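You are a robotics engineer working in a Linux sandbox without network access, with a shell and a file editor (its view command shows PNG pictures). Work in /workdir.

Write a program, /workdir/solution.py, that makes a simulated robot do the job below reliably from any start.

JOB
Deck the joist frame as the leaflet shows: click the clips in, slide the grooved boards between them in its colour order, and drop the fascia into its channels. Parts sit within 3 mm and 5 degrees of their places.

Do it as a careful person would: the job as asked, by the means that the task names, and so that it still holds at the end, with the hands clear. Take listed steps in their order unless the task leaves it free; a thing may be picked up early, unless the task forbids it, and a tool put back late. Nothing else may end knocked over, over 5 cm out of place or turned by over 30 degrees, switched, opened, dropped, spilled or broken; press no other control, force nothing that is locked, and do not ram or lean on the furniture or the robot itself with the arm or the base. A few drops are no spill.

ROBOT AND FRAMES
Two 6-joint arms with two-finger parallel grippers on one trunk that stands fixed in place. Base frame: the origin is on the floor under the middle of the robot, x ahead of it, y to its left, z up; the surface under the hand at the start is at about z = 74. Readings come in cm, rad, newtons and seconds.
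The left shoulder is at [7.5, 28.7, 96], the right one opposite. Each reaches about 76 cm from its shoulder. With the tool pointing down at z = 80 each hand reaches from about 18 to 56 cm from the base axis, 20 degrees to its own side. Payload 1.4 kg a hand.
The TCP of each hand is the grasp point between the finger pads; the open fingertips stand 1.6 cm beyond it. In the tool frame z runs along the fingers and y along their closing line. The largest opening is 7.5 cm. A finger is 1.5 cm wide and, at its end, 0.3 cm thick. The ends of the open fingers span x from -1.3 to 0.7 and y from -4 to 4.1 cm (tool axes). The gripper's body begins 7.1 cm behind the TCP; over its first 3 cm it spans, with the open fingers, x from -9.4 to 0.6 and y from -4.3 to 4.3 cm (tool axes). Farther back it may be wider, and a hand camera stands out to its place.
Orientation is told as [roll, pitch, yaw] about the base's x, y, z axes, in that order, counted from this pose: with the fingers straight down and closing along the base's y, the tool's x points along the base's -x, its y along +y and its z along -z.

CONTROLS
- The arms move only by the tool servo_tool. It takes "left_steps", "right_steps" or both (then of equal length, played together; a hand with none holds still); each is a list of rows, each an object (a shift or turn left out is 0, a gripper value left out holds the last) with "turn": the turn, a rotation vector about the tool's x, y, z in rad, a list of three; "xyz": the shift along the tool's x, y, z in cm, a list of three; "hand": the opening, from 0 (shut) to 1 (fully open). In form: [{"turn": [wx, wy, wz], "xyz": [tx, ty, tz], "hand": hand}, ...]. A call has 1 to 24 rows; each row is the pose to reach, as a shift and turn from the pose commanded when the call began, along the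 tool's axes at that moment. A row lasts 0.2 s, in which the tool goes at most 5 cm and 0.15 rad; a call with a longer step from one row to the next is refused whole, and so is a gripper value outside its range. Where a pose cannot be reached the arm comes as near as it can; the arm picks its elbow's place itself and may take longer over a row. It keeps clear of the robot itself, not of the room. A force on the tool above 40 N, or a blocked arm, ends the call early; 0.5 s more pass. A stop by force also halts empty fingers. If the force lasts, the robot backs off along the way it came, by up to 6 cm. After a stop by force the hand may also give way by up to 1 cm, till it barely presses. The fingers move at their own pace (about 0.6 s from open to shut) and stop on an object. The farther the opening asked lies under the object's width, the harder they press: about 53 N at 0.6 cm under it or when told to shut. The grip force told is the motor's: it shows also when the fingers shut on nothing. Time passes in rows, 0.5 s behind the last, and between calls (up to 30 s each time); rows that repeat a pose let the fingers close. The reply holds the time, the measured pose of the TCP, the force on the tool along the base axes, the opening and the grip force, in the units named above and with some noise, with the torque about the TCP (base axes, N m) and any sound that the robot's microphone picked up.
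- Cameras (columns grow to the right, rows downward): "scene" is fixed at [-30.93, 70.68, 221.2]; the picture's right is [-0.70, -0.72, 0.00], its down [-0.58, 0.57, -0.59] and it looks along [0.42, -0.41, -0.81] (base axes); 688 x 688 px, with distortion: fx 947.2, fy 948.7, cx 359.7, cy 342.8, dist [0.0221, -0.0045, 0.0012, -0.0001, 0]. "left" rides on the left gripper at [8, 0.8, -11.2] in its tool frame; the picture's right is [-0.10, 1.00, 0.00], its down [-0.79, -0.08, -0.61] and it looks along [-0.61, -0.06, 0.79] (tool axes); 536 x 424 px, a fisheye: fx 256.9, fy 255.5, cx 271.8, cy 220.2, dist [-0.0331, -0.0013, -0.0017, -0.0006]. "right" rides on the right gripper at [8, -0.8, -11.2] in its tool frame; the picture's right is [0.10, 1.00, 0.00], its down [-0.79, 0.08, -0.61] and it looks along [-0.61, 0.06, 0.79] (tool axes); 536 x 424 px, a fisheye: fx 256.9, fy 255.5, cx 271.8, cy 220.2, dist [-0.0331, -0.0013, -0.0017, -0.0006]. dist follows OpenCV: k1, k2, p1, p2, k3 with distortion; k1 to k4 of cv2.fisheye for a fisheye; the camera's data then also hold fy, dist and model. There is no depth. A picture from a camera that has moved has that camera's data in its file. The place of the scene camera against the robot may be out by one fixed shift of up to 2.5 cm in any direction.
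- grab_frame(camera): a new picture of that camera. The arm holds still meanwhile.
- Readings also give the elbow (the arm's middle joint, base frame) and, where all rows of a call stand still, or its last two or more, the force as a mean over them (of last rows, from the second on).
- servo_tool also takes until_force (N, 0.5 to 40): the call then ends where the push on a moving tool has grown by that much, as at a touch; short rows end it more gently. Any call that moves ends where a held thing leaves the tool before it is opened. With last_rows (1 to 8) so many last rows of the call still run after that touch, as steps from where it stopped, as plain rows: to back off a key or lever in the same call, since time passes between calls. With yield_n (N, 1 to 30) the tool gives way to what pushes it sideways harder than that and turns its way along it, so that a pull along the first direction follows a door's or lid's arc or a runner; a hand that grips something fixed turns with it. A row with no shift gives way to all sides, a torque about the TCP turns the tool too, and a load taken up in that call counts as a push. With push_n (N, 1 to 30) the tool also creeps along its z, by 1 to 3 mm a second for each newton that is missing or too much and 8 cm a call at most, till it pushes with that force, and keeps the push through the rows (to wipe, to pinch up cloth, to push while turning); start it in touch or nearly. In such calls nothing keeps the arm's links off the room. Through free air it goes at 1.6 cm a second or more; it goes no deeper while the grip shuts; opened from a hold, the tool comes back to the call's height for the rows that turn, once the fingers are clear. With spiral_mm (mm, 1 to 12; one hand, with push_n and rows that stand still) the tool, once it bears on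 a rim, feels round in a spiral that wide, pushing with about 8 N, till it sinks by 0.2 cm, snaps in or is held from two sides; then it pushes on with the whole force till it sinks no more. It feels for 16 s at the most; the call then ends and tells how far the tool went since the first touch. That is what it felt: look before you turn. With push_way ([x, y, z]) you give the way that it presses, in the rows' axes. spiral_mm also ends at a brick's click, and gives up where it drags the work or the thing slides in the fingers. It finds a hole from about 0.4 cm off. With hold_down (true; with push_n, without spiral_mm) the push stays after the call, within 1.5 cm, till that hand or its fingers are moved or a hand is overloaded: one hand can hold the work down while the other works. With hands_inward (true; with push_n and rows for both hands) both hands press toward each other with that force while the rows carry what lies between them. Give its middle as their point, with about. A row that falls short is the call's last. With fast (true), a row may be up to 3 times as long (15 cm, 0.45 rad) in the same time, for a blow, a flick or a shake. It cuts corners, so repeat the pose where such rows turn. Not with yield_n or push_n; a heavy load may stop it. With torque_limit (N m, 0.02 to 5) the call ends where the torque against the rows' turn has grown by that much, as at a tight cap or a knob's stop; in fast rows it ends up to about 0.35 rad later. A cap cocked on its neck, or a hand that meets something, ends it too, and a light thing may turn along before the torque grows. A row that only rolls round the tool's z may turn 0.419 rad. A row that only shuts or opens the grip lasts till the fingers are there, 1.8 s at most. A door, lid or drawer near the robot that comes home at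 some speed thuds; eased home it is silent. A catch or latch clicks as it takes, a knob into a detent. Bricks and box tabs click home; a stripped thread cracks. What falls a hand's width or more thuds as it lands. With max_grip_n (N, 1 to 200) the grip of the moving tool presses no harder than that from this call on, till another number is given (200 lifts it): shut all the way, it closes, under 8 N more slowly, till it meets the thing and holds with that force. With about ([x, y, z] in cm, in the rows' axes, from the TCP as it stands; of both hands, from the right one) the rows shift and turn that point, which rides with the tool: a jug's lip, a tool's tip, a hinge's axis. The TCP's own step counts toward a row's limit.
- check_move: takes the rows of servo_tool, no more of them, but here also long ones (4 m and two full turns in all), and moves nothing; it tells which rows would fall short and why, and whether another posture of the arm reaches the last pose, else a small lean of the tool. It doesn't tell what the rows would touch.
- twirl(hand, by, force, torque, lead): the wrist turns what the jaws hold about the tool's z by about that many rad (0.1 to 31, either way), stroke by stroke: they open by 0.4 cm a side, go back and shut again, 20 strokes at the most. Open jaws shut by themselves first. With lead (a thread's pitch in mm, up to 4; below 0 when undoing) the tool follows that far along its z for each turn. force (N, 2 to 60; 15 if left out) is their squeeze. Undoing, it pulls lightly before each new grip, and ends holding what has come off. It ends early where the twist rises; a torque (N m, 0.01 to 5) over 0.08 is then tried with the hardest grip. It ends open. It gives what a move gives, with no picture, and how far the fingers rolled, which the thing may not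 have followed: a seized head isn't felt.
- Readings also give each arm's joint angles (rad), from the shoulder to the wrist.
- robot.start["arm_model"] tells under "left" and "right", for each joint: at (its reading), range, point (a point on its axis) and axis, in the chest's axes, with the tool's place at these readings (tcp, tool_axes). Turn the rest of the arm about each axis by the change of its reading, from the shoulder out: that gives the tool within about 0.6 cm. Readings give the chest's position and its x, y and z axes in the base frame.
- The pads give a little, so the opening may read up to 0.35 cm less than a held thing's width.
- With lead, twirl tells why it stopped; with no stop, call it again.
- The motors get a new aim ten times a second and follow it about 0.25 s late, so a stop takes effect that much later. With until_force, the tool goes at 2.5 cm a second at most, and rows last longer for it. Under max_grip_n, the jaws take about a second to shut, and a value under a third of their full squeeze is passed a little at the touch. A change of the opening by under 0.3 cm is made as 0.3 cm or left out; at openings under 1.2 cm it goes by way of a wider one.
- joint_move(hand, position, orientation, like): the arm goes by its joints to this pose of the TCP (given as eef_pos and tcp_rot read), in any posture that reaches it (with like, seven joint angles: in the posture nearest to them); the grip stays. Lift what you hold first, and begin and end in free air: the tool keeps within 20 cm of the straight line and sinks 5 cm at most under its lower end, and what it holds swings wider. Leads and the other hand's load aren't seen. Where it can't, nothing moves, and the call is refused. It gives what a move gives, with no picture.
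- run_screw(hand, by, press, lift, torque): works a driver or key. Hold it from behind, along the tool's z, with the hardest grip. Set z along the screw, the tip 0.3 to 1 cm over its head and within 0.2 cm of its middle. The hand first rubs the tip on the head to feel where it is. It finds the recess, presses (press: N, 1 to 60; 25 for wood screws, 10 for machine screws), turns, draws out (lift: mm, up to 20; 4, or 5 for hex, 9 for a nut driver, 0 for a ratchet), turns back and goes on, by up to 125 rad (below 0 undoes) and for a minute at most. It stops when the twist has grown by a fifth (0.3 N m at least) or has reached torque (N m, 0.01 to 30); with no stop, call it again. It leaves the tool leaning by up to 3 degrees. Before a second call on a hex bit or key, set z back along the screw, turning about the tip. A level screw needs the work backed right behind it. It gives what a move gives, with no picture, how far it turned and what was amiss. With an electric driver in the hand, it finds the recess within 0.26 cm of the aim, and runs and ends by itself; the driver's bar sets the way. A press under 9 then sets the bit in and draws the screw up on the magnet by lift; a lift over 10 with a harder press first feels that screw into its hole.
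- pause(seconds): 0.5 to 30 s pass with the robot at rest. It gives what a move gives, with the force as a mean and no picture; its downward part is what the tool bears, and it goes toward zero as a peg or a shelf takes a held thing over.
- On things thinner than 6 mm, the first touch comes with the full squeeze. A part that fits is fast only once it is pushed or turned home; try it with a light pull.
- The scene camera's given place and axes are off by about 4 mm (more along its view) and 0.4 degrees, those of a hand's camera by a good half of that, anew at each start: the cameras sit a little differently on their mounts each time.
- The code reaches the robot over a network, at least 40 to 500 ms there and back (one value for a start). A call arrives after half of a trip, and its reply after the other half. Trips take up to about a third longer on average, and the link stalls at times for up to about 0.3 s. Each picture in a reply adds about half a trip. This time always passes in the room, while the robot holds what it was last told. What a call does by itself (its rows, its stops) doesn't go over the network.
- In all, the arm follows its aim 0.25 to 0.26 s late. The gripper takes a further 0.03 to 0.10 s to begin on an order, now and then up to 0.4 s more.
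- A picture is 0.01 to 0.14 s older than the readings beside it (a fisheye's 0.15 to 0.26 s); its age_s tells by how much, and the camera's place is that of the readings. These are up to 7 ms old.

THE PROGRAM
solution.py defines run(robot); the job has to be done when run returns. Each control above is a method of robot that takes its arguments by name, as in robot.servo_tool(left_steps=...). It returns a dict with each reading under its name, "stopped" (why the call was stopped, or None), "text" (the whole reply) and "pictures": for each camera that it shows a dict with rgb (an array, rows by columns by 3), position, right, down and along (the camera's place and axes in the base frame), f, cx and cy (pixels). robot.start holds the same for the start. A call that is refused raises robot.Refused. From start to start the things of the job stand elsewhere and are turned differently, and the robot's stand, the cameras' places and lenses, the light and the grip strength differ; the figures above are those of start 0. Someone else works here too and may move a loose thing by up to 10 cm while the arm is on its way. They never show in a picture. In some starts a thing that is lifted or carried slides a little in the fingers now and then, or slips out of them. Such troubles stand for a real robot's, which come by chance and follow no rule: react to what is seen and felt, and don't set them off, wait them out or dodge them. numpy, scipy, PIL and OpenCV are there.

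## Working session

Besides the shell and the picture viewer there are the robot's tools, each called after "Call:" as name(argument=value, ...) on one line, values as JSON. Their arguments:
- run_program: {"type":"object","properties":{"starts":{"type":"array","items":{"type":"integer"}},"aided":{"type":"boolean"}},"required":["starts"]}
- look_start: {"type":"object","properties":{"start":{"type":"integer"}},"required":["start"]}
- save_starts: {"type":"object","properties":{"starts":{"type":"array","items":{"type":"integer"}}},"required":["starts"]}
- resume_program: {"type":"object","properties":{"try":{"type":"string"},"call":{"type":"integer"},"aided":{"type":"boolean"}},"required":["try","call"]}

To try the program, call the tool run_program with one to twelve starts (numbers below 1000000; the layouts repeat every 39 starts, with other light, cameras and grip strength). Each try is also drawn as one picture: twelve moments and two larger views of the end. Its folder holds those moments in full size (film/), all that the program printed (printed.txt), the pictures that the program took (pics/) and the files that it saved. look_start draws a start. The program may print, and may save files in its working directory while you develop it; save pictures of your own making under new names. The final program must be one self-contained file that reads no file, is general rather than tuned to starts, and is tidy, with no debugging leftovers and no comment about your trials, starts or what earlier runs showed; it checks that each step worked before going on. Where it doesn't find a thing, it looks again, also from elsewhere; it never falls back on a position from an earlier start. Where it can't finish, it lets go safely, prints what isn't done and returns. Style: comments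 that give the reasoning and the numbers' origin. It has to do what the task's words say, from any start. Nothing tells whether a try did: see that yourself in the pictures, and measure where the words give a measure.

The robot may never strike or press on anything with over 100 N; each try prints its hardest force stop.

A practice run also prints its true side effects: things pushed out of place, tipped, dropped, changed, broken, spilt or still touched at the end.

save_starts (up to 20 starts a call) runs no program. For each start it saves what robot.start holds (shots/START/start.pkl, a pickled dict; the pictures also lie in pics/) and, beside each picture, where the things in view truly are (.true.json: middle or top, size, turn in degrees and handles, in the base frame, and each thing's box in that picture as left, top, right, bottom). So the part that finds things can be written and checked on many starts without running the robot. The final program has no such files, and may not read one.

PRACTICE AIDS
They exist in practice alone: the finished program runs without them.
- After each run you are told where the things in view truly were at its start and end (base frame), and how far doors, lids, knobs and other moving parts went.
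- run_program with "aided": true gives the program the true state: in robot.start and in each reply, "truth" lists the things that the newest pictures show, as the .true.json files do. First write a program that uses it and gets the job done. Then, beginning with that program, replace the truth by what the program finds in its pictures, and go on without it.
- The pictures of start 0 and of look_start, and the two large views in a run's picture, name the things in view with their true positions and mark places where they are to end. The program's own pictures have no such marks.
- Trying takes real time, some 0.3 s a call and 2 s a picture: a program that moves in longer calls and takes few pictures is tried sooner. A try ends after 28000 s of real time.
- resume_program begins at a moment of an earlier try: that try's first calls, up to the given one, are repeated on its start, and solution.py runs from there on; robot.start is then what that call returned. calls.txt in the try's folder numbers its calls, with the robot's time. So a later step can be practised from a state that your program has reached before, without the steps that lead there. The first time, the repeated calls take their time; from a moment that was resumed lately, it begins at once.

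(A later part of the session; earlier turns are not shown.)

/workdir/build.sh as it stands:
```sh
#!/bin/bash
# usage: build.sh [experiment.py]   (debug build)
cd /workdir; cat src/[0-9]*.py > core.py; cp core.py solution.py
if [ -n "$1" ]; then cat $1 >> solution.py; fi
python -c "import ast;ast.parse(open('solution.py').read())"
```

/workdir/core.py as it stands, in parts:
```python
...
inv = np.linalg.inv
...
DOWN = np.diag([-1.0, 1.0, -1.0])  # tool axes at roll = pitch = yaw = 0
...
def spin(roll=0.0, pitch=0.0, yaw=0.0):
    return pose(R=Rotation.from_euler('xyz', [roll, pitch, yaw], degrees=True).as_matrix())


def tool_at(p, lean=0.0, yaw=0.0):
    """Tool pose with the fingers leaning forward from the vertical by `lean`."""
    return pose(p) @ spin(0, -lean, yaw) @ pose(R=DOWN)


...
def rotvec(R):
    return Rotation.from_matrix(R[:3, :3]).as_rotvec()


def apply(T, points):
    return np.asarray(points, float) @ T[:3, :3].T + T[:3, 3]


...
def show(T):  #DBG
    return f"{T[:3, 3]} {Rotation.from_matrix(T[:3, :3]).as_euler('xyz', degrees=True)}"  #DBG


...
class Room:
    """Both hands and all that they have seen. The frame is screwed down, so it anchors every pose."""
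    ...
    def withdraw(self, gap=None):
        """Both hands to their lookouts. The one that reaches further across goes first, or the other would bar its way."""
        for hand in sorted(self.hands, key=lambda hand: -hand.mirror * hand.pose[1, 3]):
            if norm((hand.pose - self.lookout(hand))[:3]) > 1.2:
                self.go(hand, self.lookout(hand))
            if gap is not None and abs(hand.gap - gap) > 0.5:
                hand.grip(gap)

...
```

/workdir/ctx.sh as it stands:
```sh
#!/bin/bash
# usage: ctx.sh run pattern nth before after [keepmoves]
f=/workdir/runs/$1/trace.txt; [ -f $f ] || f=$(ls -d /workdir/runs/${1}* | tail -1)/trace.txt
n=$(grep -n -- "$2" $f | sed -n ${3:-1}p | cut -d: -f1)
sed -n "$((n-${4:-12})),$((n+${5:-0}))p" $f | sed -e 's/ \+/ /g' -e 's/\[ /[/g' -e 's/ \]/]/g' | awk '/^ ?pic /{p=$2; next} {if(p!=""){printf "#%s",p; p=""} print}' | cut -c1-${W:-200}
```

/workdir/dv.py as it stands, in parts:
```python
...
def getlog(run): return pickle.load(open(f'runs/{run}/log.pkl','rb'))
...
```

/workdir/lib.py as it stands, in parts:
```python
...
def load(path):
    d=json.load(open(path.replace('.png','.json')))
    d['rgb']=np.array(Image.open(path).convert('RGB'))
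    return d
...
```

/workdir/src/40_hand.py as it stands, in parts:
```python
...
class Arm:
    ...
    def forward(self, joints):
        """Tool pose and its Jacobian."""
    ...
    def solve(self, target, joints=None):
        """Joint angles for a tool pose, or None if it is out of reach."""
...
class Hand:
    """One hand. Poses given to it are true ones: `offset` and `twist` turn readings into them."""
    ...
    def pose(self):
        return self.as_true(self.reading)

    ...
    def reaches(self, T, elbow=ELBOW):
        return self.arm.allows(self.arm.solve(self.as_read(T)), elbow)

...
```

```bash
cd /workdir && W=170 ./ctx.sh 031_start7 'push again 4.6437' 1 0 42; cat q9.py; cat q11.py
```

```text
! push again 4.643752664100587
 l t=856.2 n=5 at [37.53 3.05 82.11] lag [-0.34 -0.08 -0.19] F [-0.6 2. 1.2] gap 3.36/0 
 l t=857.2 n=2 at [37.9 3.1 81.53] lag [-0.14 -0.18 -0.12] F [-0.4 0. 1.3] gap 3.36/0 
 l t=862.2 n=22 at [38.53 3.54 81.28] lag [-2.81 0.26 -0.54] F [-8. 2.7 4.9] gap 3.36/0 
 l t=864.2 n=7 at [36.51 3.32 84.73] lag [-0.19 0.12 -0.73] F [1.1 -0.4 0.3] gap 3.36/0 
#137 watch 0.86/212 off [-0.02 -0.02 -0.12] [0.03 -0.64 2.04]
 watch 0.87/212 off [-0.02 -0.02 -0.12] [0.03 -0.64 2.04]
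 laid [3.9 0.29 -0.02] [0.03 -0.64 2.04]
! push again 4.645585582094739
 l t=866.6 n=5 at [37.74 3.01 82.15] lag [-0.15 -0.07 -0.03] F [-1. 0. 1.] gap 3.36/0 
 l t=867.6 n=2 at [37.73 3.18 81.29] lag [-0.12 -0.09 -0.2] F [1.1 -2.5 0.1] gap 3.36/0 
 l t=872.6 n=22 at [38.5 3.59 81.01] lag [-2.82 0.32 -0.65] F [-9.5 2.2 5.7] gap 3.36/0 
 l t=874.6 n=7 at [36.6 3.31 84.73] lag [-0.1 0.11 -0.73] F [-0.1 0. 0.4] gap 3.36/0 
#138 watch 0.87/211 off [-0.02 -0. -0.13] [0.05 -0.65 2.07]
 watch 0.87/211 off [-0.02 -0. -0.13] [0.05 -0.65 2.07]
 laid [3.9 0.31 -0.04] [0.05 -0.65 2.07]
! push again 4.645966242887482
 l t=877.0 n=5 at [37.69 3.02 82.05] lag [-0.11 -0.07 -0.13] F [-0.3 0.6 0.6] gap 3.36/0 
 l t=878.0 n=2 at [37.71 3.17 81.55] lag [-0.1 -0.1 -0.04] F [0.1 -0.1 0.9] gap 3.36/0 
 l t=883.0 n=22 at [38.54 3.54 81.14] lag [-2.75 0.27 -0.62] F [-7.1 -1.9 7.2] gap 3.36/0 
 l t=885.1 n=7 at [36.63 3.27 84.7] lag [-0.07 0.07 -0.76] F [0.5 0.4 -1.1] gap 3.36/0 
#139 watch 0.87/211 off [-0.02 -0.02 -0.13] [0.05 -0.63 2.09]
 watch 0.87/211 off [-0.02 -0.02 -0.13] [0.06 -0.63 2.09]
 laid [3.91 0.29 -0.04] [0.05 -0.63 2.09]
! push again 4.642055747711948
 l t=887.4 n=5 at [37.62 2.97 82.19] lag [-0.15 -0.16 -0.02] F [-0.3 -0.8 -0.1] gap 3.36/0 
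 l t=888.5 n=2 at [37.74 3.19 81.49] lag [-0.11 -0.17 0.01] F [0.4 -0.5 -0.7] gap 3.36/0 
 l t=893.5 n=22 at [38.47 3.57 80.87] lag [-2.84 0.21 -0.78] F [-8.4 1.8 5.3] gap 3.36/0 
 l t=895.5 n=7 at [36.45 3.23 84.78] lag [-0.25 0.03 -0.68] F [0.4 0.4 0.1] gap 3.36/0 
#140 watch 0.40/221 off [-0.05 0.08 0.15] [0.04 -0.34 0.69]
 watch 0.40/221 off [-0.05 0.08 0.15] [0.04 -0.34 0.68]
Setback: the red board does not show in its lane.
! 895.5 816.0 the red board does not show in its lane
 l t=899.7 n=14 at [31.05 26.99 101.52] lag [0.05 -0.01 -0.48] F [1.2 -0.2 -0.3] gap 3.36/0 
 r t=902.3 n=10 at [31.36 -26.93 102.17] lag [0.36 0.07 0.17] F [0.4 -0.2 0.9] gap 1.5/0 
 r t=904.9 n=10 at [47.04 -16.1 95.85] lag [-0.26 -0.31 -0.15] F [-2. -0.1 0.] gap 1.5/0 
#141 frame 0.86/148 offset [-0.12 0.03 0.24] twist [4.42 -2.74 0.47]
 l t=908.3 n=13 at [37.34 3.22 85.18] lag [-0.16 0.02 -0.28] F [-1. 0.3 -0.3] gap 3.36/0 
from dv import *
import sys
L=getlog(sys.argv[1]); ims=[]
for i in map(int,sys.argv[2:]):
    l=L[i]; v=mkview(l); ims.append(overlay(v,[],(20,0,516,424),1.5,mask=False,label=i))
sheet(ims,min(3,len(ims)) if len(ims)!=4 else 2,'v/a.png')
from dv import *
import sys
ims=[]
for a in sys.argv[1:]:
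    run,i=a.split(':'); l=getlog(run)[int(i)]; v=mkview(l); v.blocks=l['blocks']; sh=box_outline(l['size'],l['held'])
    px=v.project(apply(l['held'],sh.points)); c=(px.min(0)+px.max(0))/2; c=np.clip(c,(110,80),(426,344))
    ims.append(overlay(v,[(sh,l['held'])],(c[0]-110,c[1]-80,c[0]+110,c[1]+80),4,label=a[4:]))
sheet(ims,2,'v/a.png')
```

```bash
cd /workdir && python q11.py 031_start7:135 031_start7:139 031_start7:140 031_start7:134
```

```text
(no output)
```

View /workdir/v/a.png

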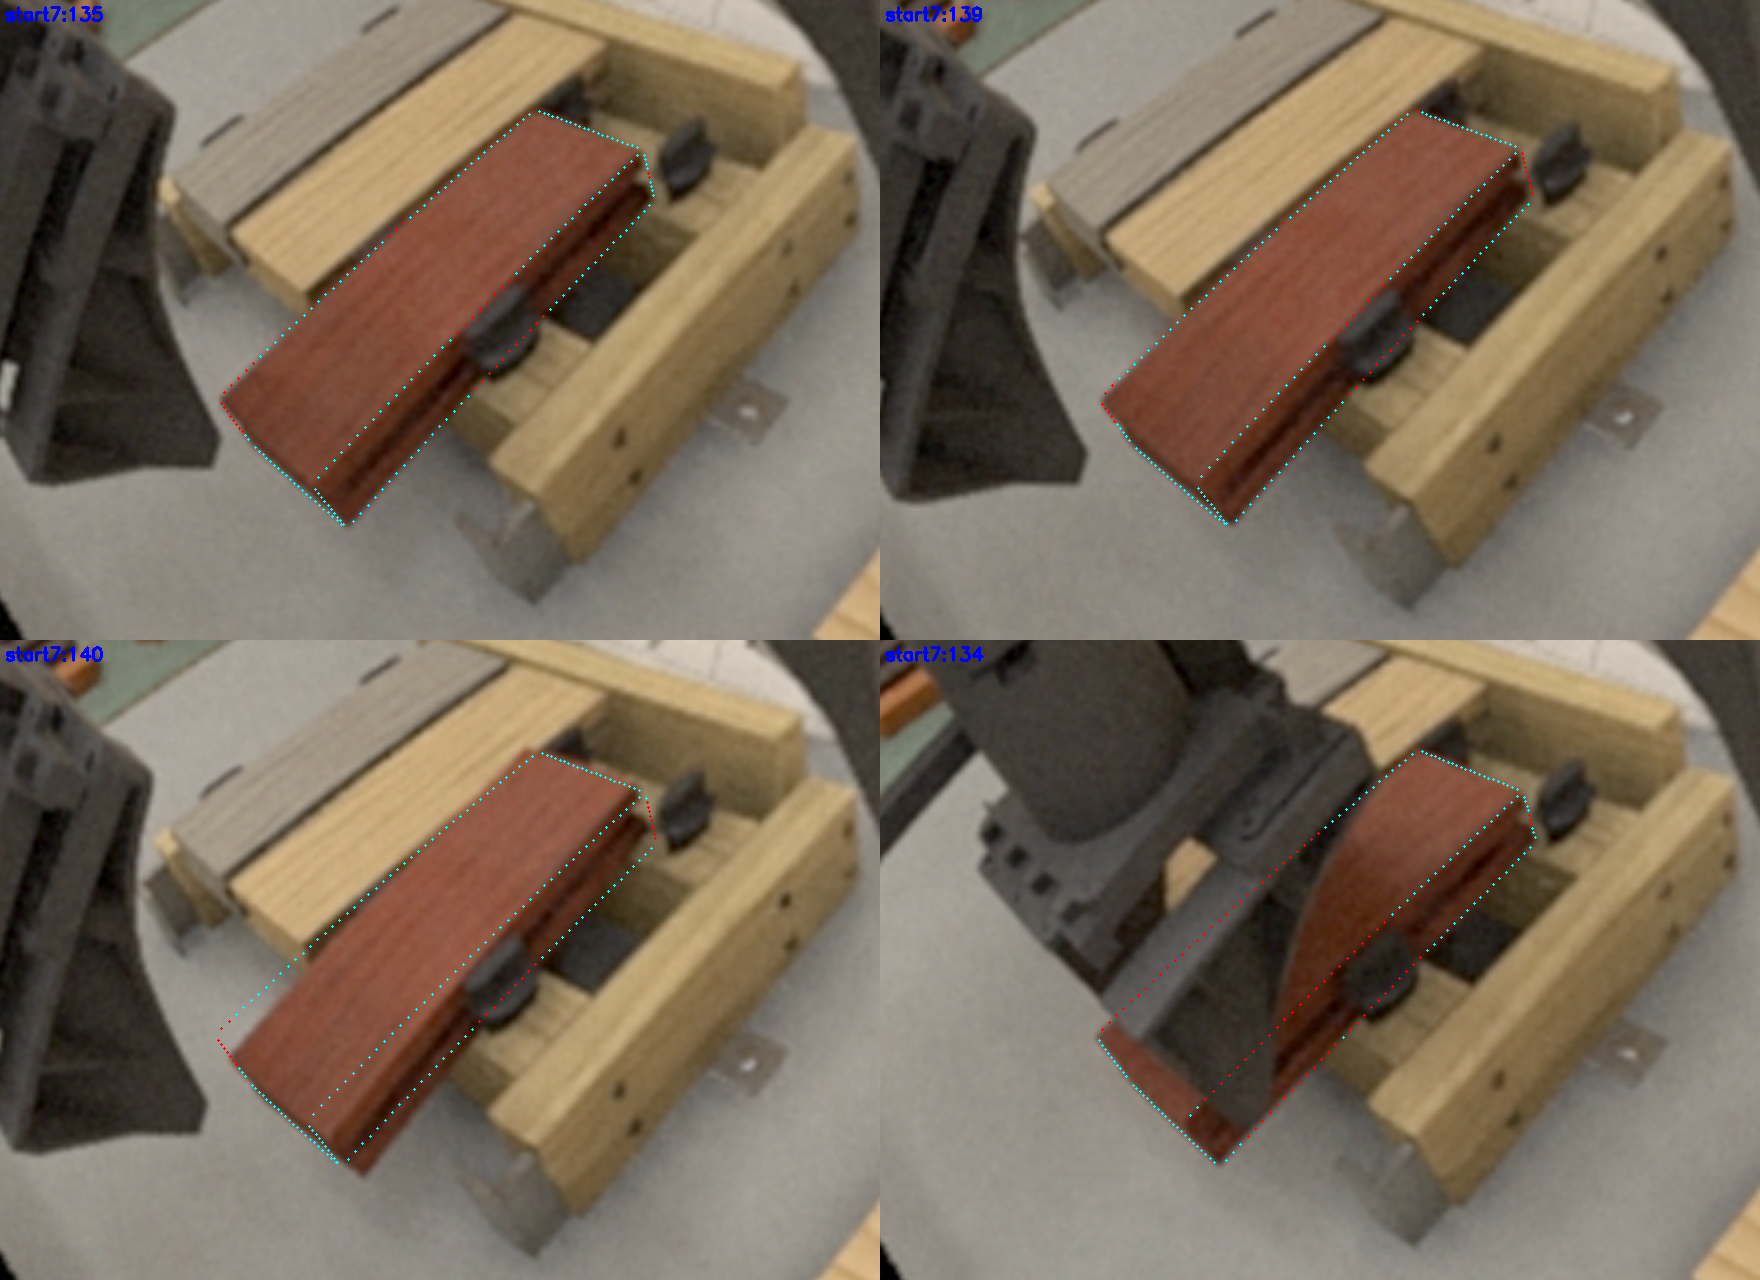

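```bash
cd /workdir && W=150 ./ctx.sh 031_start21 'heard: pop' 1 100 1 | awk '!s[$0]++' | grep -v '^ watch'
```

```text
 nose [-7.18 -0.03 0.77] [-0.33 -0.77 0.29]
 r t=715.4 n=24 at [27.42 -11.64 80.8] lag [-1.28 -0.54 0.43] F [-6.2 -1.2 1.6] gap 5.57/54 
 nose [-5.9 -0.07 -0.63] [-1.22 1.71 1.83]
! back out red board [-5.9 -0.07 -0.63]
 r t=718.1 n=10 at [25.42 -11.24 81.2] lag [-0.05 -0.14 -0.54] F [0.8 0.8 -1.8] gap 5.57/55 
 r t=719.2 n=2 at [25.98 -11.11 81.75] lag [-0.02 -0.07 -0.32] F [0.2 0.2 -1.6] gap 5.57/55 
 r t=720.3 n=2 at [26.02 -11.1 81.72] lag [0.06 0.02 -0.09] F [-0.4 0.4 -1.3] gap 5.57/55 
#106 watch 0.90/112 off [-0.03 0.04 0.21] [-0.03 -1.6 -0.1]
 nose [-7.19 0.12 1.31] [-0.14 -2.08 0.16]
 r t=722.3 n=2 at [25.95 -11.29 81.41] lag [0.04 -0.09 -0.23] F [-0.7 0.1 -1.1] gap 5.57/55 
#107 watch 0.92/111 off [0.06 0. -0.] [0.06 -0.42 0.17]
 nose [-7.23 -0.11 0.57] [-0.23 -0.61 0.08]
 r t=728.7 n=24 at [28.68 -11.39 80.63] lag [-0.02 -0.19 0.16] F [-2.4 -1.4 0.7] gap 5.57/55 
 nose [-4.49 -0.27 -0.11] [-0.74 -0.97 -0.07]
 r t=730.6 n=6 at [31.6 -11.34 80.71] lag [-0.1 -0.14 0.24] F [-2.9 -0.6 1.4] gap 5.57/55 
 nose [-1.58 -0.26 -0.12] [-0.74 -0.63 -0.24]
 r t=732.5 n=6 at [34.68 -11.47 80.74] lag [-0.02 -0.27 0.27] F [-1.7 -1.3 1.6] gap 5.57/55 
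 nose [1.5 -0.29 -0.07] [-0.34 -0.73 0.1]
#108 watch 0.99/99 off [-0.1 0.29 0.31] [0.39 0.2 0.14]
 nose [1.39 0.04 0.2] [0.05 -0.53 0.23]
 miss [0. 0. 0.] [-0.04 -1.27 -0.24]
 r t=734.4 n=2 at [34.69 -11.39 80.68] lag [0.03 -0.22 0.38] F [0.8 0.6 2.5] gap 5.57/55 
#109 watch 0.97/98 off [-0.01 -0.06 0.01] [0.23 0.3 -0.1]
 nose [1.39 0.06 0.23] [0.51 -0.68 0.12]
 miss [0. 0. 0.] [-0.51 -1.12 -0.12]
 r t=736.3 n=2 at [34.63 -11.32 80.56] lag [-0. -0.18 0.42] F [0.2 1.4 -1.3] gap 5.57/55 
#110 watch 0.97/95 off [0.03 -0.1 -0.11] [0.1 0.08 -0.1]
 nose [1.39 0.01 0.37] [-0.05 -2.04 0.03]
 miss [0. 0. 0.] [0.05 0.24 -0.03]
 r t=739.4 n=8 at [36.61 -11.37 80.63] lag [-0.63 -0.23 0.49] F [-1.8 -1. 1.5] gap 5.57/55 
#111 watch 0.94/98 off [-0.14 0.14 0.07] [-0.25 -0.3 0.42]
 nose [3.22 0.02 0.32] [-0.61 -1.43 0.01]
! ledge missed
 r t=742.4 n=7 at [36.17 -11.17 80.44] lag [2.24 -0.03 0.3] F [5.5 0.9 4.1] gap 5.57/55 
#112 watch 0.87/101 off [0.4 -0.17 -0.4] [-0.11 2.93 0.14]
 nose [3.2 0.06 0.77] [-0.36 -4. 0.09]
 miss [0. 0. 0.] [0.36 1.4 -0.07]
 r t=744.6 n=3 at [36.15 -11.2 80.49] lag [2.18 -0.06 0.14] F [2.1 -1.2 1.7] gap 5.57/55 
#113 watch 0.90/101 off [0.01 0.05 0.03] [-0.08 0.2 -0.19]
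 nose [3.17 0.06 0.68] [-0.37 -3.29 -0.06]
 miss [0. 0. 0.] [0.37 0.69 0.08]
 r t=746.9 n=4 at [35.79 -11.27 80.71] lag [0.99 -0.13 0.36] F [0.5 -0.3 3.] gap 5.57/54 
#114 watch 0.93/95 off [-0.1 0.04 0.01] [-0.04 0.16 -0.02]
 nose [2.65 0.04 0.17] [-0.49 -0.43 -0.02]
 r t=749.3 n=4 at [34.74 -11.23 80.67] lag [1.47 -0.09 0.32] F [1.9 0.3 2.8] gap 5.57/54 
#115 watch 0.98/96 off [0.09 -0.11 -0.03] [0.05 0.15 -0.26]
 nose [1.7 0. 0.21] [-0.2 -0.79 -0.06]
 miss [0. 0. 0.] [0.19 -2.41 0.07]
 r t=751.7 n=4 at [34.73 -11.2 80.42] lag [1.52 -0.05 0.46] F [3.7 1.6 4.2] gap 5.57/55 
#116 watch 0.89/96 off [-0.04 0.03 -0.] [-0.16 0.28 0.02]
 nose [1.68 0.01 0.51] [-0.21 -2.74 -0.24]
 miss [0. 0. 0.] [0.21 -0.46 0.25]
 r t=754.8 n=8 at [35.38 -11.4 80.7] lag [-0.15 -0.25 0.74] F [-6.1 -3.4 5.1] gap 5.57/55 
#117 watch 0.94/88 off [-0.23 0.2 0.06] [0.02 0.15 0.17]
 nose [2.03 0.05 0.05] [-0.63 0.33 0.01]
 r t=757.5 n=6 at [34.94 -11.15 80.36] lag [2.43 0. 0.4] F [8. 2.2 5.2] gap 5.57/56 
 nose [1.68 0.25 1.02] [-0.3 -4.66 -0.19]
! back out red board [1.68 0.25 1.02]
 r t=761.4 n=16 at [25.53 -11.34 81.25] lag [0.12 -0.14 -0.39] F [1.4 2.2 -3.4] gap 5.57/54 ['heard: pop']
! 761.4 ['heard: pop']
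```

```bash
cd /workdir && for a in "031_start9 1" "031_start16 1" "031_start16 4" "031_start34 1"; do set -- $a; echo "== $a"; W=110 ./ctx.sh $1 'ledge missed' $2 12 62 | grep -v 'watch\|miss \[' | awk '$0!=p{print} {p=$0}' | sed -e 's/gap.*//' | awk '/back out/{print; exit} {print}'; done
```

```text
== 031_start9 1
 nose [1.62 -0.1 0.31] [0.71 -1.27 0.53]
 l t=571.8 n=8 at [36.41 21.33 80.92] lag [-0.82 -0.12 0.7] F [-3.2 0.8 3.4] 
 nose [3.19 -0.16 0.15] [1.82 -0.12 -0.21]
! ledge missed
 l t=574.4 n=6 at [36.06 21.06 80.66] lag [1.9 -0.39 0.44] F [6.9 1. 0.2] 
 nose [3.13 -0.11 0.76] [1.23 -3.33 0.69]
 l t=576.1 n=2 at [36.05 21.33 80.67] lag [1.88 -0.25 0.35] F [3. -1.4 2.5] 
 nose [3.12 -0.11 0.67] [0.9 -2.71 0.8]
 l t=578.4 n=4 at [36.09 21.37 80.82] lag [1.04 -0.21 0.5] F [-1.3 0.4 3.] 
 nose [3.03 -0.24 0.42] [0.73 -0.99 0.22]
! ledge missed
 l t=580.5 n=4 at [35.82 21.35 80.67] lag [2.35 -0.23 0.35] F [4.5 -1.9 2.2] 
 nose [2.96 -0.2 0.67] [0.97 -2.87 -0.03]
 l t=582.6 n=4 at [35.76 21.42 80.8] lag [1.25 -0.16 0.48] F [-0.5 0. 1.1] 
 nose [2.79 -0.2 0.41] [0.94 -1.04 0.08]
! ledge missed
 l t=584.6 n=4 at [34.51 21.37 80.75] lag [1.74 -0.21 0.43] F [3.3 -1.6 0.7] 
 nose [1.55 -0.35 0.48] [0.59 -1.49 -0.24]
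! back out grey board [1.55 -0.35 0.48]
== 031_start16 1
 nose [1.81 -0.18 -0.04] [-0.56 -1.42 -0.27]
 r t=469.5 n=7 at [41.58 -11.41 81.09] lag [-0.46 -0.03 0.29] F [-3.1 0.1 1.8] 
 nose [3.26 -0.23 -0.29] [-0.78 0.54 -0.33]
! ledge missed
 r t=472.1 n=6 at [39.82 -11.16 80.93] lag [0.68 0.21 0.13] F [1.8 -0.1 1.8] 
 nose [1.67 -0.19 0.04] [-0.06 -0.99 -0.91]
 r t=474.1 n=3 at [39.78 -11.25 80.71] lag [0.69 0.26 0.15] F [1.6 0.3 1.8] 
 nose [1.64 -0.16 0.24] [-0.31 -2.48 -0.57]
 r t=477.1 n=8 at [41.37 -11.47 80.8] lag [-0.08 0.04 0.24] F [-1.2 0.4 1.1] 
 nose [3.1 -0.09 0.07] [-0.83 -1.5 -0.09]
! ledge missed
 r t=479.7 n=6 at [40.68 -11.32 80.54] lag [2.29 0.19 -0.02] F [5.6 1.8 -1.7] 
 nose [2.68 -0.11 0.58] [-0.68 -4.32 0.09]
 r t=481.4 n=2 at [40.62 -11.42 80.62] lag [2.2 0.1 -0.12] F [4.7 2.7 -3.8] 
 nose [2.64 -0.1 0.51] [-0.6 -3.71 0.16]
 r t=483.8 n=5 at [40.17 -11.47 81.07] lag [0.38 0.05 0.33] F [-2.2 0.5 1.4] 
 nose [1.9 0.01 -0.14] [-0.25 0.6 0.16]
! ledge missed
 r t=486.2 n=5 at [39.05 -11.23 80.95] lag [1.33 0.29 0.21] F [1.9 -0.5 -0.1] 
 nose [0.82 0.24 0.03] [0.44 -0.52 0.01]
! back out red board [0.82 0.24 0.03]
== 031_start16 4
 nose [1.63 0.1 0.35] [-0.23 -1.64 0.09]
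 r t=506.6 n=8 at [41.64 -11.71 80.75] lag [-0.54 0.03 0.22] F [-2.3 0.2 4.3] 
 nose [3.32 0.12 0.3] [-0.53 -1.11 0.64]
! ledge missed
 r t=509.1 n=6 at [41.36 -11.49 80.6] lag [2.25 0.24 0.07] F [8.4 3. -1.9] 
 nose [3.19 0.31 0.74] [-0.52 -2.17 0.52]
 r t=511.4 n=4 at [41.35 -11.59 80.65] lag [1.43 0.15 0.12] F [1.5 0.6 -1.5] 
 nose [3.09 0.23 0.49] [-0.54 -0.8 0.2]
! ledge missed
 r t=513.5 n=4 at [41.14 -11.52 80.58] lag [2.73 0.21 0.05] F [7.2 2.7 -3.7] 
 nose [3.04 0.2 0.62] [-0.86 -1.76 0.3]
 r t=515.6 n=3 at [41.1 -11.54 80.63] lag [2.73 0.17 0.33] F [5.5 1.6 0.] 
 nose [3.01 0.2 0.46] [-0.53 -1.26 0.6]
 r t=517.6 n=3 at [41.06 -11.52 80.61] lag [2.73 0.11 0.62] F [7.1 2.4 -0.9] 
 nose [3. 0.23 0.42] [-0.39 -1.42 1.06]
 r t=519.6 n=3 at [40.97 -11.5 80.5] lag [2.67 -0.03 0.8] F [5.9 3.1 0.3] 
 nose [2.94 0.15 0.97] [-0.61 -3.89 0.72]
 r t=521.0 n=4 at [41.05 -11.57 80.62] lag [1.69 -0.1 0.92] F [-0.2 -0.6 3.] 
 nose [2.98 0.18 0.26] [-0.11 -1.21 1.08]
! ledge missed
 r t=523.2 n=4 at [40.86 -11.41 80.61] lag [3.26 0.06 0.91] F [7.9 2.3 -1.1] 
 nose [2.83 0.28 0.78] [0. -3.23 0.85]
! back out red board [2.83 0.28 0.78]
== 031_start34 1
 nose [2.03 0.01 0.36] [-0.48 -2.02 0.21]
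 l t=451.1 n=7 at [36.47 16.3 81.07] lag [-0.33 -0.17 0.52] F [-2.6 0.7 1.7] 
 nose [3.31 -0.08 0.34] [0.35 -1.57 -0.05]
! ledge missed
 l t=453.9 n=6 at [36.14 16.18 80.83] lag [2.01 -0.3 0.28] F [5.1 -2.3 1.6] 
 nose [3.31 -0.1 0.81] [0.38 -4.69 -0.58]
 l t=456.0 n=3 at [35.25 16.37 81.13] lag [1.07 -0.04 0.28] F [-5.3 0.7 1.] 
 nose [2.38 0.08 0.16] [0.04 -1.02 0.08]
 l t=458.2 n=3 at [35.2 16.21 81.1] lag [1.06 -0.21 0.48] F [2.2 -1.2 3.6] 
 nose [2.21 0.09 0.19] [-0.47 -0.81 0.55]
 l t=460.3 n=3 at [35.14 16.21 80.89] lag [1.04 -0.27 0.53] F [1.6 -1.2 4.1] 
 nose [2.2 0.04 0.45] [-0.33 -2.59 0.33]
 l t=462.1 n=6 at [36.08 16.31 81.01] lag [0.18 -0.17 0.65] F [-2.6 0.8 3.] 
 nose [2.97 -0.03 0.22] [0.24 -1.18 0.1]
! ledge missed
 l t=464.7 n=5 at [35.74 16.18 80.74] lag [2.34 -0.31 0.38] F [5.4 -1. 2.6] 
 nose [2.92 -0.13 0.82] [0.18 -4.62 -0.43]
 l t=466.9 n=3 at [35.38 16.23 80.88] lag [1.95 -0.19 0.3] F [0.8 -0.2 3.5] 
 nose [2.59 -0.09 0.5] [0.14 -2.81 -0.42]
 l t=469.4 n=5 at [35.55 16.29 81.19] lag [0.71 -0.13 0.61] F [-2.4 1.1 3.3] 
 nose [2.47 -0. 0.01] [0.26 0.24 0.03]
! ledge missed
 l t=471.9 n=5 at [34.72 16.11 80.98] lag [1.99 -0.32 0.4] F [1.8 1.1 3.9] 
 nose [1.7 -0.23 0.25] [-0.51 -1.43 -0.02]
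! back out grey board [1.7 -0.23 0.25]
```

```bash
cd /workdir && for a in "031_start21 1" "031_start21 2" "031_start21 3" "031_start9 1" "031_start16 3"; do set -- $a; echo "== $a"; W=130 ./ctx.sh $1 'back out' $2 9 7 | grep -v 'miss \[' | awk '$0!=p{print} {p=$0}' | sed -e 's/gap.*//' | grep -v '^ watch'; done; W=200 ./ctx.sh 031_start22 'red board is not where' 1 8 32
```

```text
== 031_start21 1
#99 watch 0.81/125 off [0.12 -0.11 0.01] [-0.02 0.3 -0.53]
 nose [-7.05 -0.11 0.52] [0.04 0.53 -0.45]
 r t=674.1 n=24 at [27.32 -11.34 80.75] lag [-1.55 -0.43 0.21] F [-4.9 0.4 2.1] 
 nose [-6.04 -0.07 -0.84] [-1. 2.84 0.86]
! back out red board [-6.04 -0.07 -0.84]
 r t=676.6 n=9 at [25.5 -10.99 81.12] lag [-0.26 -0.08 -0.53] F [0.1 0. -2.] 
 r t=677.7 n=2 at [26.1 -11.06 81.55] lag [-0.11 -0.06 -0.44] F [-0.4 -0.2 -0.8] 
 r t=678.8 n=2 at [26.04 -11.05 81.5] lag [-0.02 -0.1 -0.32] F [0.4 0.1 -1.7] 
#100 watch 0.85/129 off [-0.07 -0.05 0.21] [-0.41 -2.45 -0.4]
 nose [-7.18 -0.16 1.29] [-0.08 -2.71 -0.68]
== 031_start21 2
#101 watch 0.87/128 off [0.01 0.08 0.04] [-0.08 -0.38 0.33]
 nose [-7.3 -0. 0.83] [-0.31 -0.96 0.25]
 r t=687.2 n=24 at [27.38 -11.51 80.69] lag [-1.48 -0.54 0.28] F [-7.9 -1.8 2.3] 
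 nose [-5.97 -0.04 -0.76] [-1.41 2.03 1.53]
! back out red board [-5.97 -0.04 -0.76]
 r t=690.1 n=11 at [25.27 -10.94 81.32] lag [-0.24 0.03 -0.53] F [0.2 0. -1.8] 
 r t=691.2 n=2 at [26.14 -11.17 81.69] lag [-0.06 0.08 -0.32] F [-0.9 -0.6 -1.3] 
 r t=692.3 n=2 at [26.1 -11.17 81.59] lag [0.07 0.02 -0.25] F [-1.3 -1.4 0.] 
#102 watch 0.84/130 off [-0.03 -0.05 0.25] [-0.14 -2.32 -0.3]
 nose [-7.09 -0.1 1.39] [-0.04 -2.83 -0.08]
== 031_start21 3
#103 watch 0.84/124 off [0.06 0.02 0.01] [0.12 -0.2 0.13]
 nose [-7.15 0.14 0.73] [-0.24 -0.34 0.01]
 r t=701.8 n=24 at [27.32 -11.43 80.84] lag [-1.38 -0.48 0.36] F [-5.7 -1.4 2.2] 
 nose [-5.98 -0.11 -0.74] [-1.36 2.42 1.01]
! back out red board [-5.98 -0.11 -0.74]
 r t=704.5 n=10 at [25.32 -11.11 81.29] lag [-0.18 -0.16 -0.52] F [-1. 0.3 -2.4] 
 r t=705.7 n=2 at [26.01 -11. 81.84] lag [-0.1 -0.1 -0.38] F [-0.4 -1. -1.6] 
 r t=706.8 n=2 at [26.02 -10.96 81.83] lag [-0. 0.01 -0.18] F [1.1 0.2 -1.7] 
#104 watch 0.86/121 off [-0.08 -0.05 0.21] [-0.17 -1.98 -0.38]
 nose [-7.2 -0.01 1.34] [-0.2 -1.81 -0.51]
== 031_start9 1
#92 watch 0.86/139 off [-0.04 -0.04 -0.05] [0.17 0.11 0.04]
 nose [-7.42 -0.11 0.39] [0.43 -0.07 -0.1]
 l t=554.6 n=24 at [26.26 21.5 80.06] lag [-2.6 0.1 -0.19] F [-4.7 0.3 -1.9] 
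 nose [-7.02 0.33 -2.07] [1.21 4.81 0.15]
! back out grey board [-7.02 0.33 -2.07]
 l t=557.2 n=10 at [24.94 21.17 81.02] lag [-0.45 -0.23 -0.21] F [0.3 -0.2 -1.5] 
 l t=558.4 n=3 at [25.86 21.25 81.68] lag [-0.37 -0.22 -0.11] F [-1.5 -0.2 -1.5] 
 l t=559.3 n=2 at [25.85 21.19 81.65] lag [-0.29 -0.25 0.07] F [-0.3 0.2 -0.8] 
#93 watch 0.88/139 off [0.04 0.04 -0.05] [0.07 -0.25 -0.15]
 nose [-7.17 -0.04 0.76] [0.11 -0.22 -0.15]
== 031_start16 3
#96 watch 0.95/150 off [0.13 -0.1 -0.07] [0.08 -0.2 0.07]
 nose [-7.05 0.05 0.69] [0.37 -0.44 0.19]
 r t=538.9 n=24 at [32.07 -11.52 80.23] lag [-1.66 -0.18 -0.51] F [-7.3 -1.3 2.5] 
 nose [-5.91 0.24 -0.96] [-0.94 1.04 1.93]
! back out red board [-5.91 0.24 -0.96]
 r t=540.7 n=10 at [30.22 -11.47 80.19] lag [-0.41 -0.13 -1.84] F [0.6 0.1 -2.1] 
 r t=543.4 n=3 at [30.5 -11.42 81.32] lag [-0.13 -0.01 -0.12] F [1.3 0.7 -3.2] 
#97 watch 0.95/154 off [-0.05 0.03 0.23] [-0.18 -2.43 -1.23]
 nose [-7.38 -0.21 1.09] [0.05 -2.74 -0.92]
 r t=545.1 n=2 at [30.86 -11.36 81.92] lag [0.08 0.08 0.23] F [0.1 -0.6 -1.7] 
 red board 0.63/134 like 0.94
spotted red board [22.51 25.29 76.5] [0. 0. -82.33]
RELOCATE red board right 5 3.1178355338713373 [-18. 24. -2.5] [0. 0. 90.]
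 l t=443.9 n=9 at [27.81 44.92 101.92] lag [-0.19 -0.08 -0.08] F [-0.5 -0.7 -0.3] gap 7.49/0 
 r t=447.4 n=14 at [24.59 -3.29 90.74] lag [-0.38 -0.48 -0.58] F [-1.8 -3.4 -1.2] gap 6.89/0 
 r t=450.6 n=13 at [22.83 17.57 81.72] lag [-0.63 -0.65 -0.48] F [-0.4 -0.3 0.6] gap 6.89/0 
#71 red board 0.20/134 moved [-1.77 2.31 -1.45] [1.27 1.72 3.31]
Setback: the red board is not where it was.
! 443.9 450.6 the red board is not where it was
 r t=456.4 n=24 at [31.5 -26.79 101.6] lag [0.5 0.21 -0.4] F [-0.7 -0.6 -0.7] gap 6.89/0 
 r t=457.7 n=3 at [31.52 -26.87 101.62] lag [0.52 0.13 -0.38] F [-0.7 0.5 0.7] gap 7.49/0 
 l t=460.2 n=9 at [30.77 26.97 101.82] lag [-0.23 -0.03 -0.18] F [-0.8 0.9 -0.2] gap 7.49/0 
#73 frame 0.93/191 offset [0.14 -0.06 0.15] twist [-1.07 -0.73 -2.19]
 frame 0.93/183 offset [0.08 0.19 0.19] twist [-0.95 -1.7 -0.89]
 review fascia [0.78]
 review red board []
 review clip holder [1. 1.]
 red board 0.53/87 like 0.02
 red board 0.51/86 like 0.02
 r t=464.1 n=9 at [28.64 -44.76 101.6] lag [0.64 0.24 -0.4] F [-0.6 1.3 0.1] gap 7.49/0 
 l t=465.4 n=3 at [30.98 27.01 101.87] lag [-0.02 0.01 -0.13] F [1.7 -0.1 0.4] gap 7.49/0 
#74 frame 0.93/193 offset [0.15 -0.12 0.15] twist [-0.86 -0.71 -2.3]
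 red board 0.71/101 like 0.02
 l t=468.2 n=7 at [25.03 27.04 101.91] lag [0.03 0.04 -0.09] F [-0.3 -0.3 -0.4] gap 7.49/0 
#75 frame 0.96/123 offset [0.15 -0.18 0.19] twist [-1.51 -1.14 -1.75]
 red board 0.80/134 like 0.83
 red board 0.60/134 like 0.83
 red board 0.51/134 like 0.80
 red board 0.54/134 like 0.82
spotted red board [19.03 19.46 76.5] [0. 0. -82.65]
Setback: no hand can move the red board to a better place.
! 468.2 464.1 no hand can move the red board to a better place
 l t=471.3 n=7 at [31.01 26.98 101.98] lag [0.01 -0.02 -0.02] F [0.8 0.3 0.3] gap 7.49/0 
 r t=473.8 n=9 at [31.26 -26.77 101.51] lag [0.26 0.23 -0.49] F [0.6 -0.3 -0.4] gap 7.49/0 
```

```bash
cd /workdir && cat > x11.py <<'E'
def run(robot):
    room=Room(robot)
    def ok(hand,T,gap=6.9):
        step=inv(hand.aim)@T
        try: r=robot.check_move(**{hand.side+'_steps':[{'xyz':step[:3,3].tolist(),'turn':rotvec(step).tolist(),'hand':gap/7.5}]})
        except robot.Refused as e: return 'R',str(e)
        t=r['text']
        return ('B' if 'body' in t else 'x' if 'short' in t and 'no row' not in t.lower() else '.'),t
    room.withdraw()
    h=room.right
    print(ok(h,h.aim)[1][:300]); print(ok(h,tool_at((18,-28,92),30))[1][:500])
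    print('j1 \\ j2 -0.3..-1.0')
    for j1 in (-0.9,-0.6,-0.3,0,0.3,0.6,0.9,1.2):
        s=''
        for j2 in np.arange(-0.3,-1.01,-0.1):
            s+=ok(h,h.arm.forward(np.array([j1,j2,2.2,0.9,1.57,j1]))[0])[0]
        print(j1,s)
    for hand in room.hands:
        print(hand.side,'x 16..22')
        for yaw in (90,-90):
            for lean in (0,20):
                out=[]
                for roll in (0,10,20):
                    s=''
                    for x in range(16,23):
                        T=pose((x,19.5*(1 if hand is room.left else 0.3),75.8))@spin(pitch=roll)@tool_at((0,0,0),lean,yaw)
                        s+=ok(hand,T)[0] if hand.reaches(T) else 'o'
                    out.append(s)
                print(yaw,lean,out)
E
./build.sh x11.py
```

```text
(no output)
```

Call:
run_program(starts=[22], aided=true)

```text
start 22: the program ran to its end; ended at 31 s after 168 calls; force stops 0; side effects: none; picture: runs/032_start22/film.png
truly, at the start (base frame, cm): grey grooved board middle [44.4, 20.9, 75.2], turned -96.0 degrees; beige grooved board middle [43.7, 30.4, 75.2], turned -89.0 degrees; red grooved board middle [22.4, 25.3, 75.2], turned 7.0 degrees; white fascia board middle [26.7, -27.6, 77.7], turned -122.0 degrees; black deck clip middle [43.2, -26.1, 76.6], turned -86.0 degrees; black deck clip middle [43.4, -29.9, 76.6], turned -86.0 degrees; black deck clip middle [43.7, -33.7, 76.6], turned -86.0 degrees; black deck clip middle [44.0, -37.5, 76.6], turned -86.0 degrees; black deck clip middle [48.2, -25.8, 76.6], turned -86.0 degrees; black deck clip middle [48.4, -29.6, 76.6], turned -86.0 degrees; black deck clip middle [48.7, -33.4, 76.6], turned -86.0 degrees; black deck clip middle [49.0, -37.2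, 76.6], turned -86.0 degrees; clip holder middle [46.1, -31.7, 75.0], turned -86.0 degrees
truly, at the end (base frame, cm): grey grooved board middle [44.4, 20.9, 75.2], turned -96.0 degrees; beige grooved board middle [43.7, 30.4, 75.2], turned -89.0 degrees; red grooved board middle [22.4, 25.3, 75.2], turned 7.0 degrees; white fascia board middle [26.7, -27.6, 77.7], turned -122.0 degrees; black deck clip middle [43.2, -26.1, 76.6], turned -86.0 degrees; black deck clip middle [43.4, -29.9, 76.6], turned -86.0 degrees; black deck clip middle [43.7, -33.7, 76.6], turned -86.0 degrees; black deck clip middle [44.0, -37.5, 76.6], turned -86.0 degrees; black deck clip middle [48.2, -25.8, 76.6], turned -86.0 degrees; black deck clip middle [48.4, -29.6, 76.6], turned -86.0 degrees; black deck clip middle [48.7, -33.4, 76.6], turned -86.0 degrees; black deck clip middle [49.0, -37.2, 76.6], turned -86.0 degrees; clip holder middle [46.1, -31.7, 75.0], turned -86.0 degrees; orange border piece middle [37.2, 48.9, 75.1], turned -1.0 degrees; brown border piece middle [37.2, 55.5, 75.1], turned 1.0 degrees; orange border piece middle [53.2, 48.9, 75.1], turned -1.0 degrees
   l t=2.8 n=11 at [ 31.03  26.96 101.97] lag [ 0.03 -0.04 -0.03] F [ 0.5 -0.8  0. ] gap 7.49/0  
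   r t=4.9 n=7 at [ 30.92 -26.88 101.99] lag [-0.08  0.12 -0.01] F [0.9 1.  0.9] gap 7.49/0  
every row is in reach
right hand would fall short: row 1 (row 1: the arm would meet the robot's body; short by 6.5 cm and 0.052 rad; no clear posture reaches the last pose from here; it does with the tool turned by [-0.314, 0.367, -0.192] rad about the base axes)
j1 \ j2 -0.3..-1.0
-0.9 ........
-0.6 ........
-0.3 ........
0 ........
0.3 ........
0.6 ........
0.9 ........
1.2 ........
left x 16..22
90 0 ['ooooBBB', 'oBBBBB.', 'BBBBB..']
90 20 ['ooooooo', 'ooooooo', 'ooooooo']
-90 0 ['BBBBBBB', 'BBBBBB.', 'BBBBB..']
-90 20 ['BBBBBBB', 'BBBBBB.', 'BBBBB..']
right x 16..22
90 0 ['BBBBBBB', 'BBBBBB.', 'BBBBB..']
90 20 ['BBBBBBB', 'BBBBBB.', 'BBBBB..']
-90 0 ['ooooooo', 'ooooooo', 'ooooooo']
-90 20 ['ooooooo', 'ooooooo', 'ooooooo']
```

```bash
cd /workdir && grep -H '^! .*\(not where\|been moved\|slipped\)' runs/*/trace.txt | sed 's/runs.//;s/.trace.txt//' | cut -c1-110; for r in 031_start12 031_start4; do W=260 ./ctx.sh $r 'slipped out' 1 5 0; done; cat > k10.py <<'E'
from dv import *
import glob
st=pickle.load(open('shots/15/start.pkl','rb'))
class R: start=st
H={s:Hand(R,s) for s in ('left','right')}
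out=[]
for d in sorted(glob.glob('runs/03[01]_start*')):
    L=getlog(d.split('/')[1]); best=None
    for i,l in enumerate(L):
        j=H[l['side']].arm.solve(l['reading'])
        if j is not None: out.append((round(j[1],2),round(j[0],2),d[5:],i,l['side'],l['reading'][:3,3].round()))
out.sort(key=lambda o:o[0])
for o in out[:14]: print(*o)
E
python k10.py
```

```text
020_start11:! 59.3 76.2 the fascia is not where it was
020_start3:! 2.6 20.0 the fascia is not where it was
020_start3:! 2.6 43.7 what the right hand held has slipped out
020_start3:! 2.6 61.5 the fascia is not where it was
020_start3:! 2.6 81.3 the fascia is not where it was
022_start11:! 84.7 90.5 the clip holder is not where it was
022_start11:! 84.7 102.8 the clip holder is not where it was
022_start11:! 84.7 115.1 the clip holder is not where it was
022_start11:! 84.7 127.5 the clip holder is not where it was
022_start21:! 3.0 21.0 the clip holder is not where it was
022_start21:! 3.0 35.2 the clip holder is not where it was
022_start21:! 3.0 50.6 the clip holder is not where it was
022_start21:! 3.0 68.0 the clip holder is not where it was
023_start15:! 446.7 453.2 the red board is not where it was
023_start21:! 14.7 27.8 the clip holder is not where it was
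023_start21:! 466.6 452.9 what the left hand held has slipped out
023_start21:! 725.9 721.2 the fascia is not where it was
023_start21:! 744.8 740.0 the fascia is not where it was
023_start21:! 763.1 758.3 the fascia is not where it was
023_start3:! 50.3 61.6 the clip holder is not where it was
023_start3:! 50.3 76.1 the clip holder is not where it was
023_start3:! 50.3 92.0 the clip holder is not where it was
023_start3:! 50.3 107.2 the clip holder is not where it was
030_start16:! 315.2 309.5 the grey board is not where it was
030_start16:! 332.2 326.8 the grey board is not where it was
030_start16:! 349.6 343.9 the grey board is not where it was
030_start16:! 366.5 361.1 the grey board is not where it was
030_start16:! 383.9 378.2 the grey board is not where it was
030_start16:! 401.0 395.4 the grey board is not where it was
031_start12:! 562.4 546.9 what the left hand held has slipped out
031_start21:! 584.9 590.1 the red board is not where it was
031_start22:! 443.9 450.6 the red board is not where it was
031_start37:! 498.9 495.3 the red board is not where it was
031_start4:! 537.3 523.9 what the left hand held has slipped out
 l t=557.9 n=3 at [61.84 27.85 75.99] lag [-0.08 0.24 0.02] F [-2.7 0.5 0.7] gap 6.89/0 
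 grasp off [-0.09 0.01 -0.18] [0.06 -0.28 -0.15]
 l t=559.3 n=3 at [61.86 27.8 75.93] lag [-0.06 0.19 -0.04] F [-0.6 -0.2 0.4] gap 5.57/50 
 l t=560.8 n=4 at [60.88 27.81 76.94] lag [-1.04 0.2 -2.03] F [-0.3 -0.4 -2.1] gap 5.57/49 
 l t=562.4 n=13 at [60.71 27.94 85.77] lag [11.53 2.17 6.78] F [-6.9 1.1 -1.4] gap 2.46/0 ['stopped in row 5 (left hand): the held thing left the tool; the commanded pose is now the measured one']
Setback: what the left hand held has slipped out.
 l t=533.0 n=2 at [57.91 43.43 75.94] lag [-0.54 0.31 -0.34] F [-0.1 0.9 1.1] gap 6.9/0 
 grasp off [-0.16 0.01 -0.27] [-0.15 0. 0.1]
 l t=534.4 n=3 at [57.91 43.39 75.94] lag [-0.54 0.27 -0.34] F [1.5 0.1 0.6] gap 5.56/52 
 l t=535.7 n=4 at [57.05 43.15 77.23] lag [-1.4 0.03 -2.05] F [0. 0.2 -2.3] gap 5.56/52 
 l t=537.3 n=22 at [55.65 42.76 85.52] lag [27.31 32.85 1.58] F [4.3 0.9 -0.1] gap 0.0/8 ['stopped in row 4 (left hand): the held thing left the tool; the commanded pose is now the measured one']
Setback: what the left hand held has slipped out.
-0.44 0.46 031_start15 43 right [ 21. -22.  88.]
-0.41 0.45 030_start15 52 right [ 20. -23.  88.]
-0.36 0.5 031_start15 44 right [ 21. -22.  84.]
-0.36 0.47 031_start15 45 right [ 21. -22.  85.]
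-0.35 0.5 030_start15 53 right [ 21. -22.  84.]
-0.33 0.14 031_start12 90 left [ 31.  27. 103.]
-0.33 0.14 031_start12 105 left [ 31.  27. 103.]
-0.33 0.15 031_start12 134 left [ 31.  27. 102.]
-0.32 0.16 031_start12 119 left [ 31.  27. 102.]
-0.32 0.15 031_start7 108 left [ 31.  27. 102.]
-0.31 0.15 030_start7 117 left [ 31.  27. 102.]
-0.31 0.16 031_start7 123 left [ 31.  27. 102.]
-0.28 0.12 030_start15 65 right [ 31. -27. 102.]
-0.28 0.14 031_start12 86 left [ 31.  26. 102.]
```

View /workdir/start0/pics/000_scene.png

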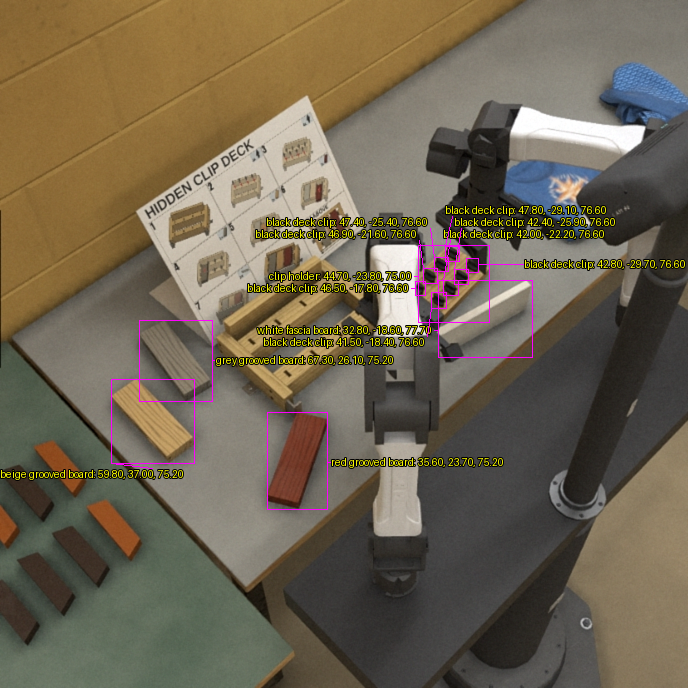

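```bash
cd /workdir && ls runs/031_start15 | head -20; grep -n -B1 -A1 '283.6' runs/031_start15/calls.txt | cut -c1-250; cat > k11.py <<'E'
from dv import *
st=pickle.load(open('shots/15/start.pkl','rb'))
class R: start=st
h=Hand(R,'right')
L=getlog('031_start15')
for i in (45,46,47):
    l=L[i]; print(i,l['side'],l['t'],show(l['reading']@pose(R=DOWN)), h.arm.solve(l['reading']))
T=L[45]['reading']
for p,dy in [((20.6,-22.6,84),0),((20.6,-22.6,92),0),((21.3,-27.3,92),5),((22.2,-32,92),10),((22.2,-32,85),10),((24.3,-30,94.7),10)]:
    A=pose(p,(spin(yaw=dy)@T)[:3,:3]); j=h.arm.solve(A); print(p,j, 'cam',apply(A,(8.8,-.7,-12.3)),'wrist',apply(A,(0,0,-21)),'body',apply(A,(-9,0,-8)))
E
python k11.py
```

```text
calls.txt
ck_103.2.pkl
ck_131.6.pkl
ck_161.3.pkl
ck_189.1.pkl
ck_216.6.pkl
ck_249.6.pkl
ck_43.4.pkl
ck_73.5.pkl
film
film.png
log.pkl
pics
printed.txt
solution.py
trace.txt
158-158 279.8 s servo_tool
159:159 283.6 s servo_tool
160-160 285.2 s pause
45 right 274.3 [ 20.85 -21.92  84.57] [ -0.69 -17.3   82.62] [ 0.47 -0.36  2.65  0.67  1.33 -0.95]
46 left 296.0 [ 30.82  26.87 101.89] [ -0.4 -21.2   0. ] None
47 right 293.7 [ 30.64 -26.61 102.25] [  2.58 -22.4    2.18] [ 0.11 -0.27  1.89  1.12  1.55  0.07]
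(20.6, -22.6, 84) [ 0.44 -0.37  2.68  0.65  1.32 -0.98] cam [ 19.6  -34.63  93.13] wrist [ 19.55 -28.76 104.05] body [ 21.3  -16.43  94.31]
(20.6, -22.6, 92) [ 0.44 -0.5   2.42  1.05  1.32 -0.98] cam [ 19.6  -34.63 101.13] wrist [ 19.55 -28.76 112.05] body [ 21.3  -16.43 102.31]
(21.3, -27.3, 92) [ 0.13 -0.49  2.41  1.16  1.28 -1.39] cam [ 21.35 -39.37 101.13] wrist [ 20.79 -33.53 112.05] body [ 21.46 -21.09 102.31]
(22.2, -32, 92) [-0.17 -0.4   2.36  1.24  1.27 -1.79] cam [ 23.3  -44.02 101.13] wrist [ 22.23 -38.25 112.05] body [ 21.82 -25.8  102.31]
(22.2, -32, 85) [-0.17 -0.29  2.59  0.9   1.27 -1.79] cam [ 23.3  -44.02  94.13] wrist [ 22.23 -38.25 105.05] body [ 21.82 -25.8   95.31]
(24.3, -30, 94.7) [-0.04 -0.34  2.22  1.28  1.27 -1.66] cam [ 25.4  -42.02 103.83] wrist [ 24.33 -36.25 114.75] body [ 23.92 -23.8  105.01]
```

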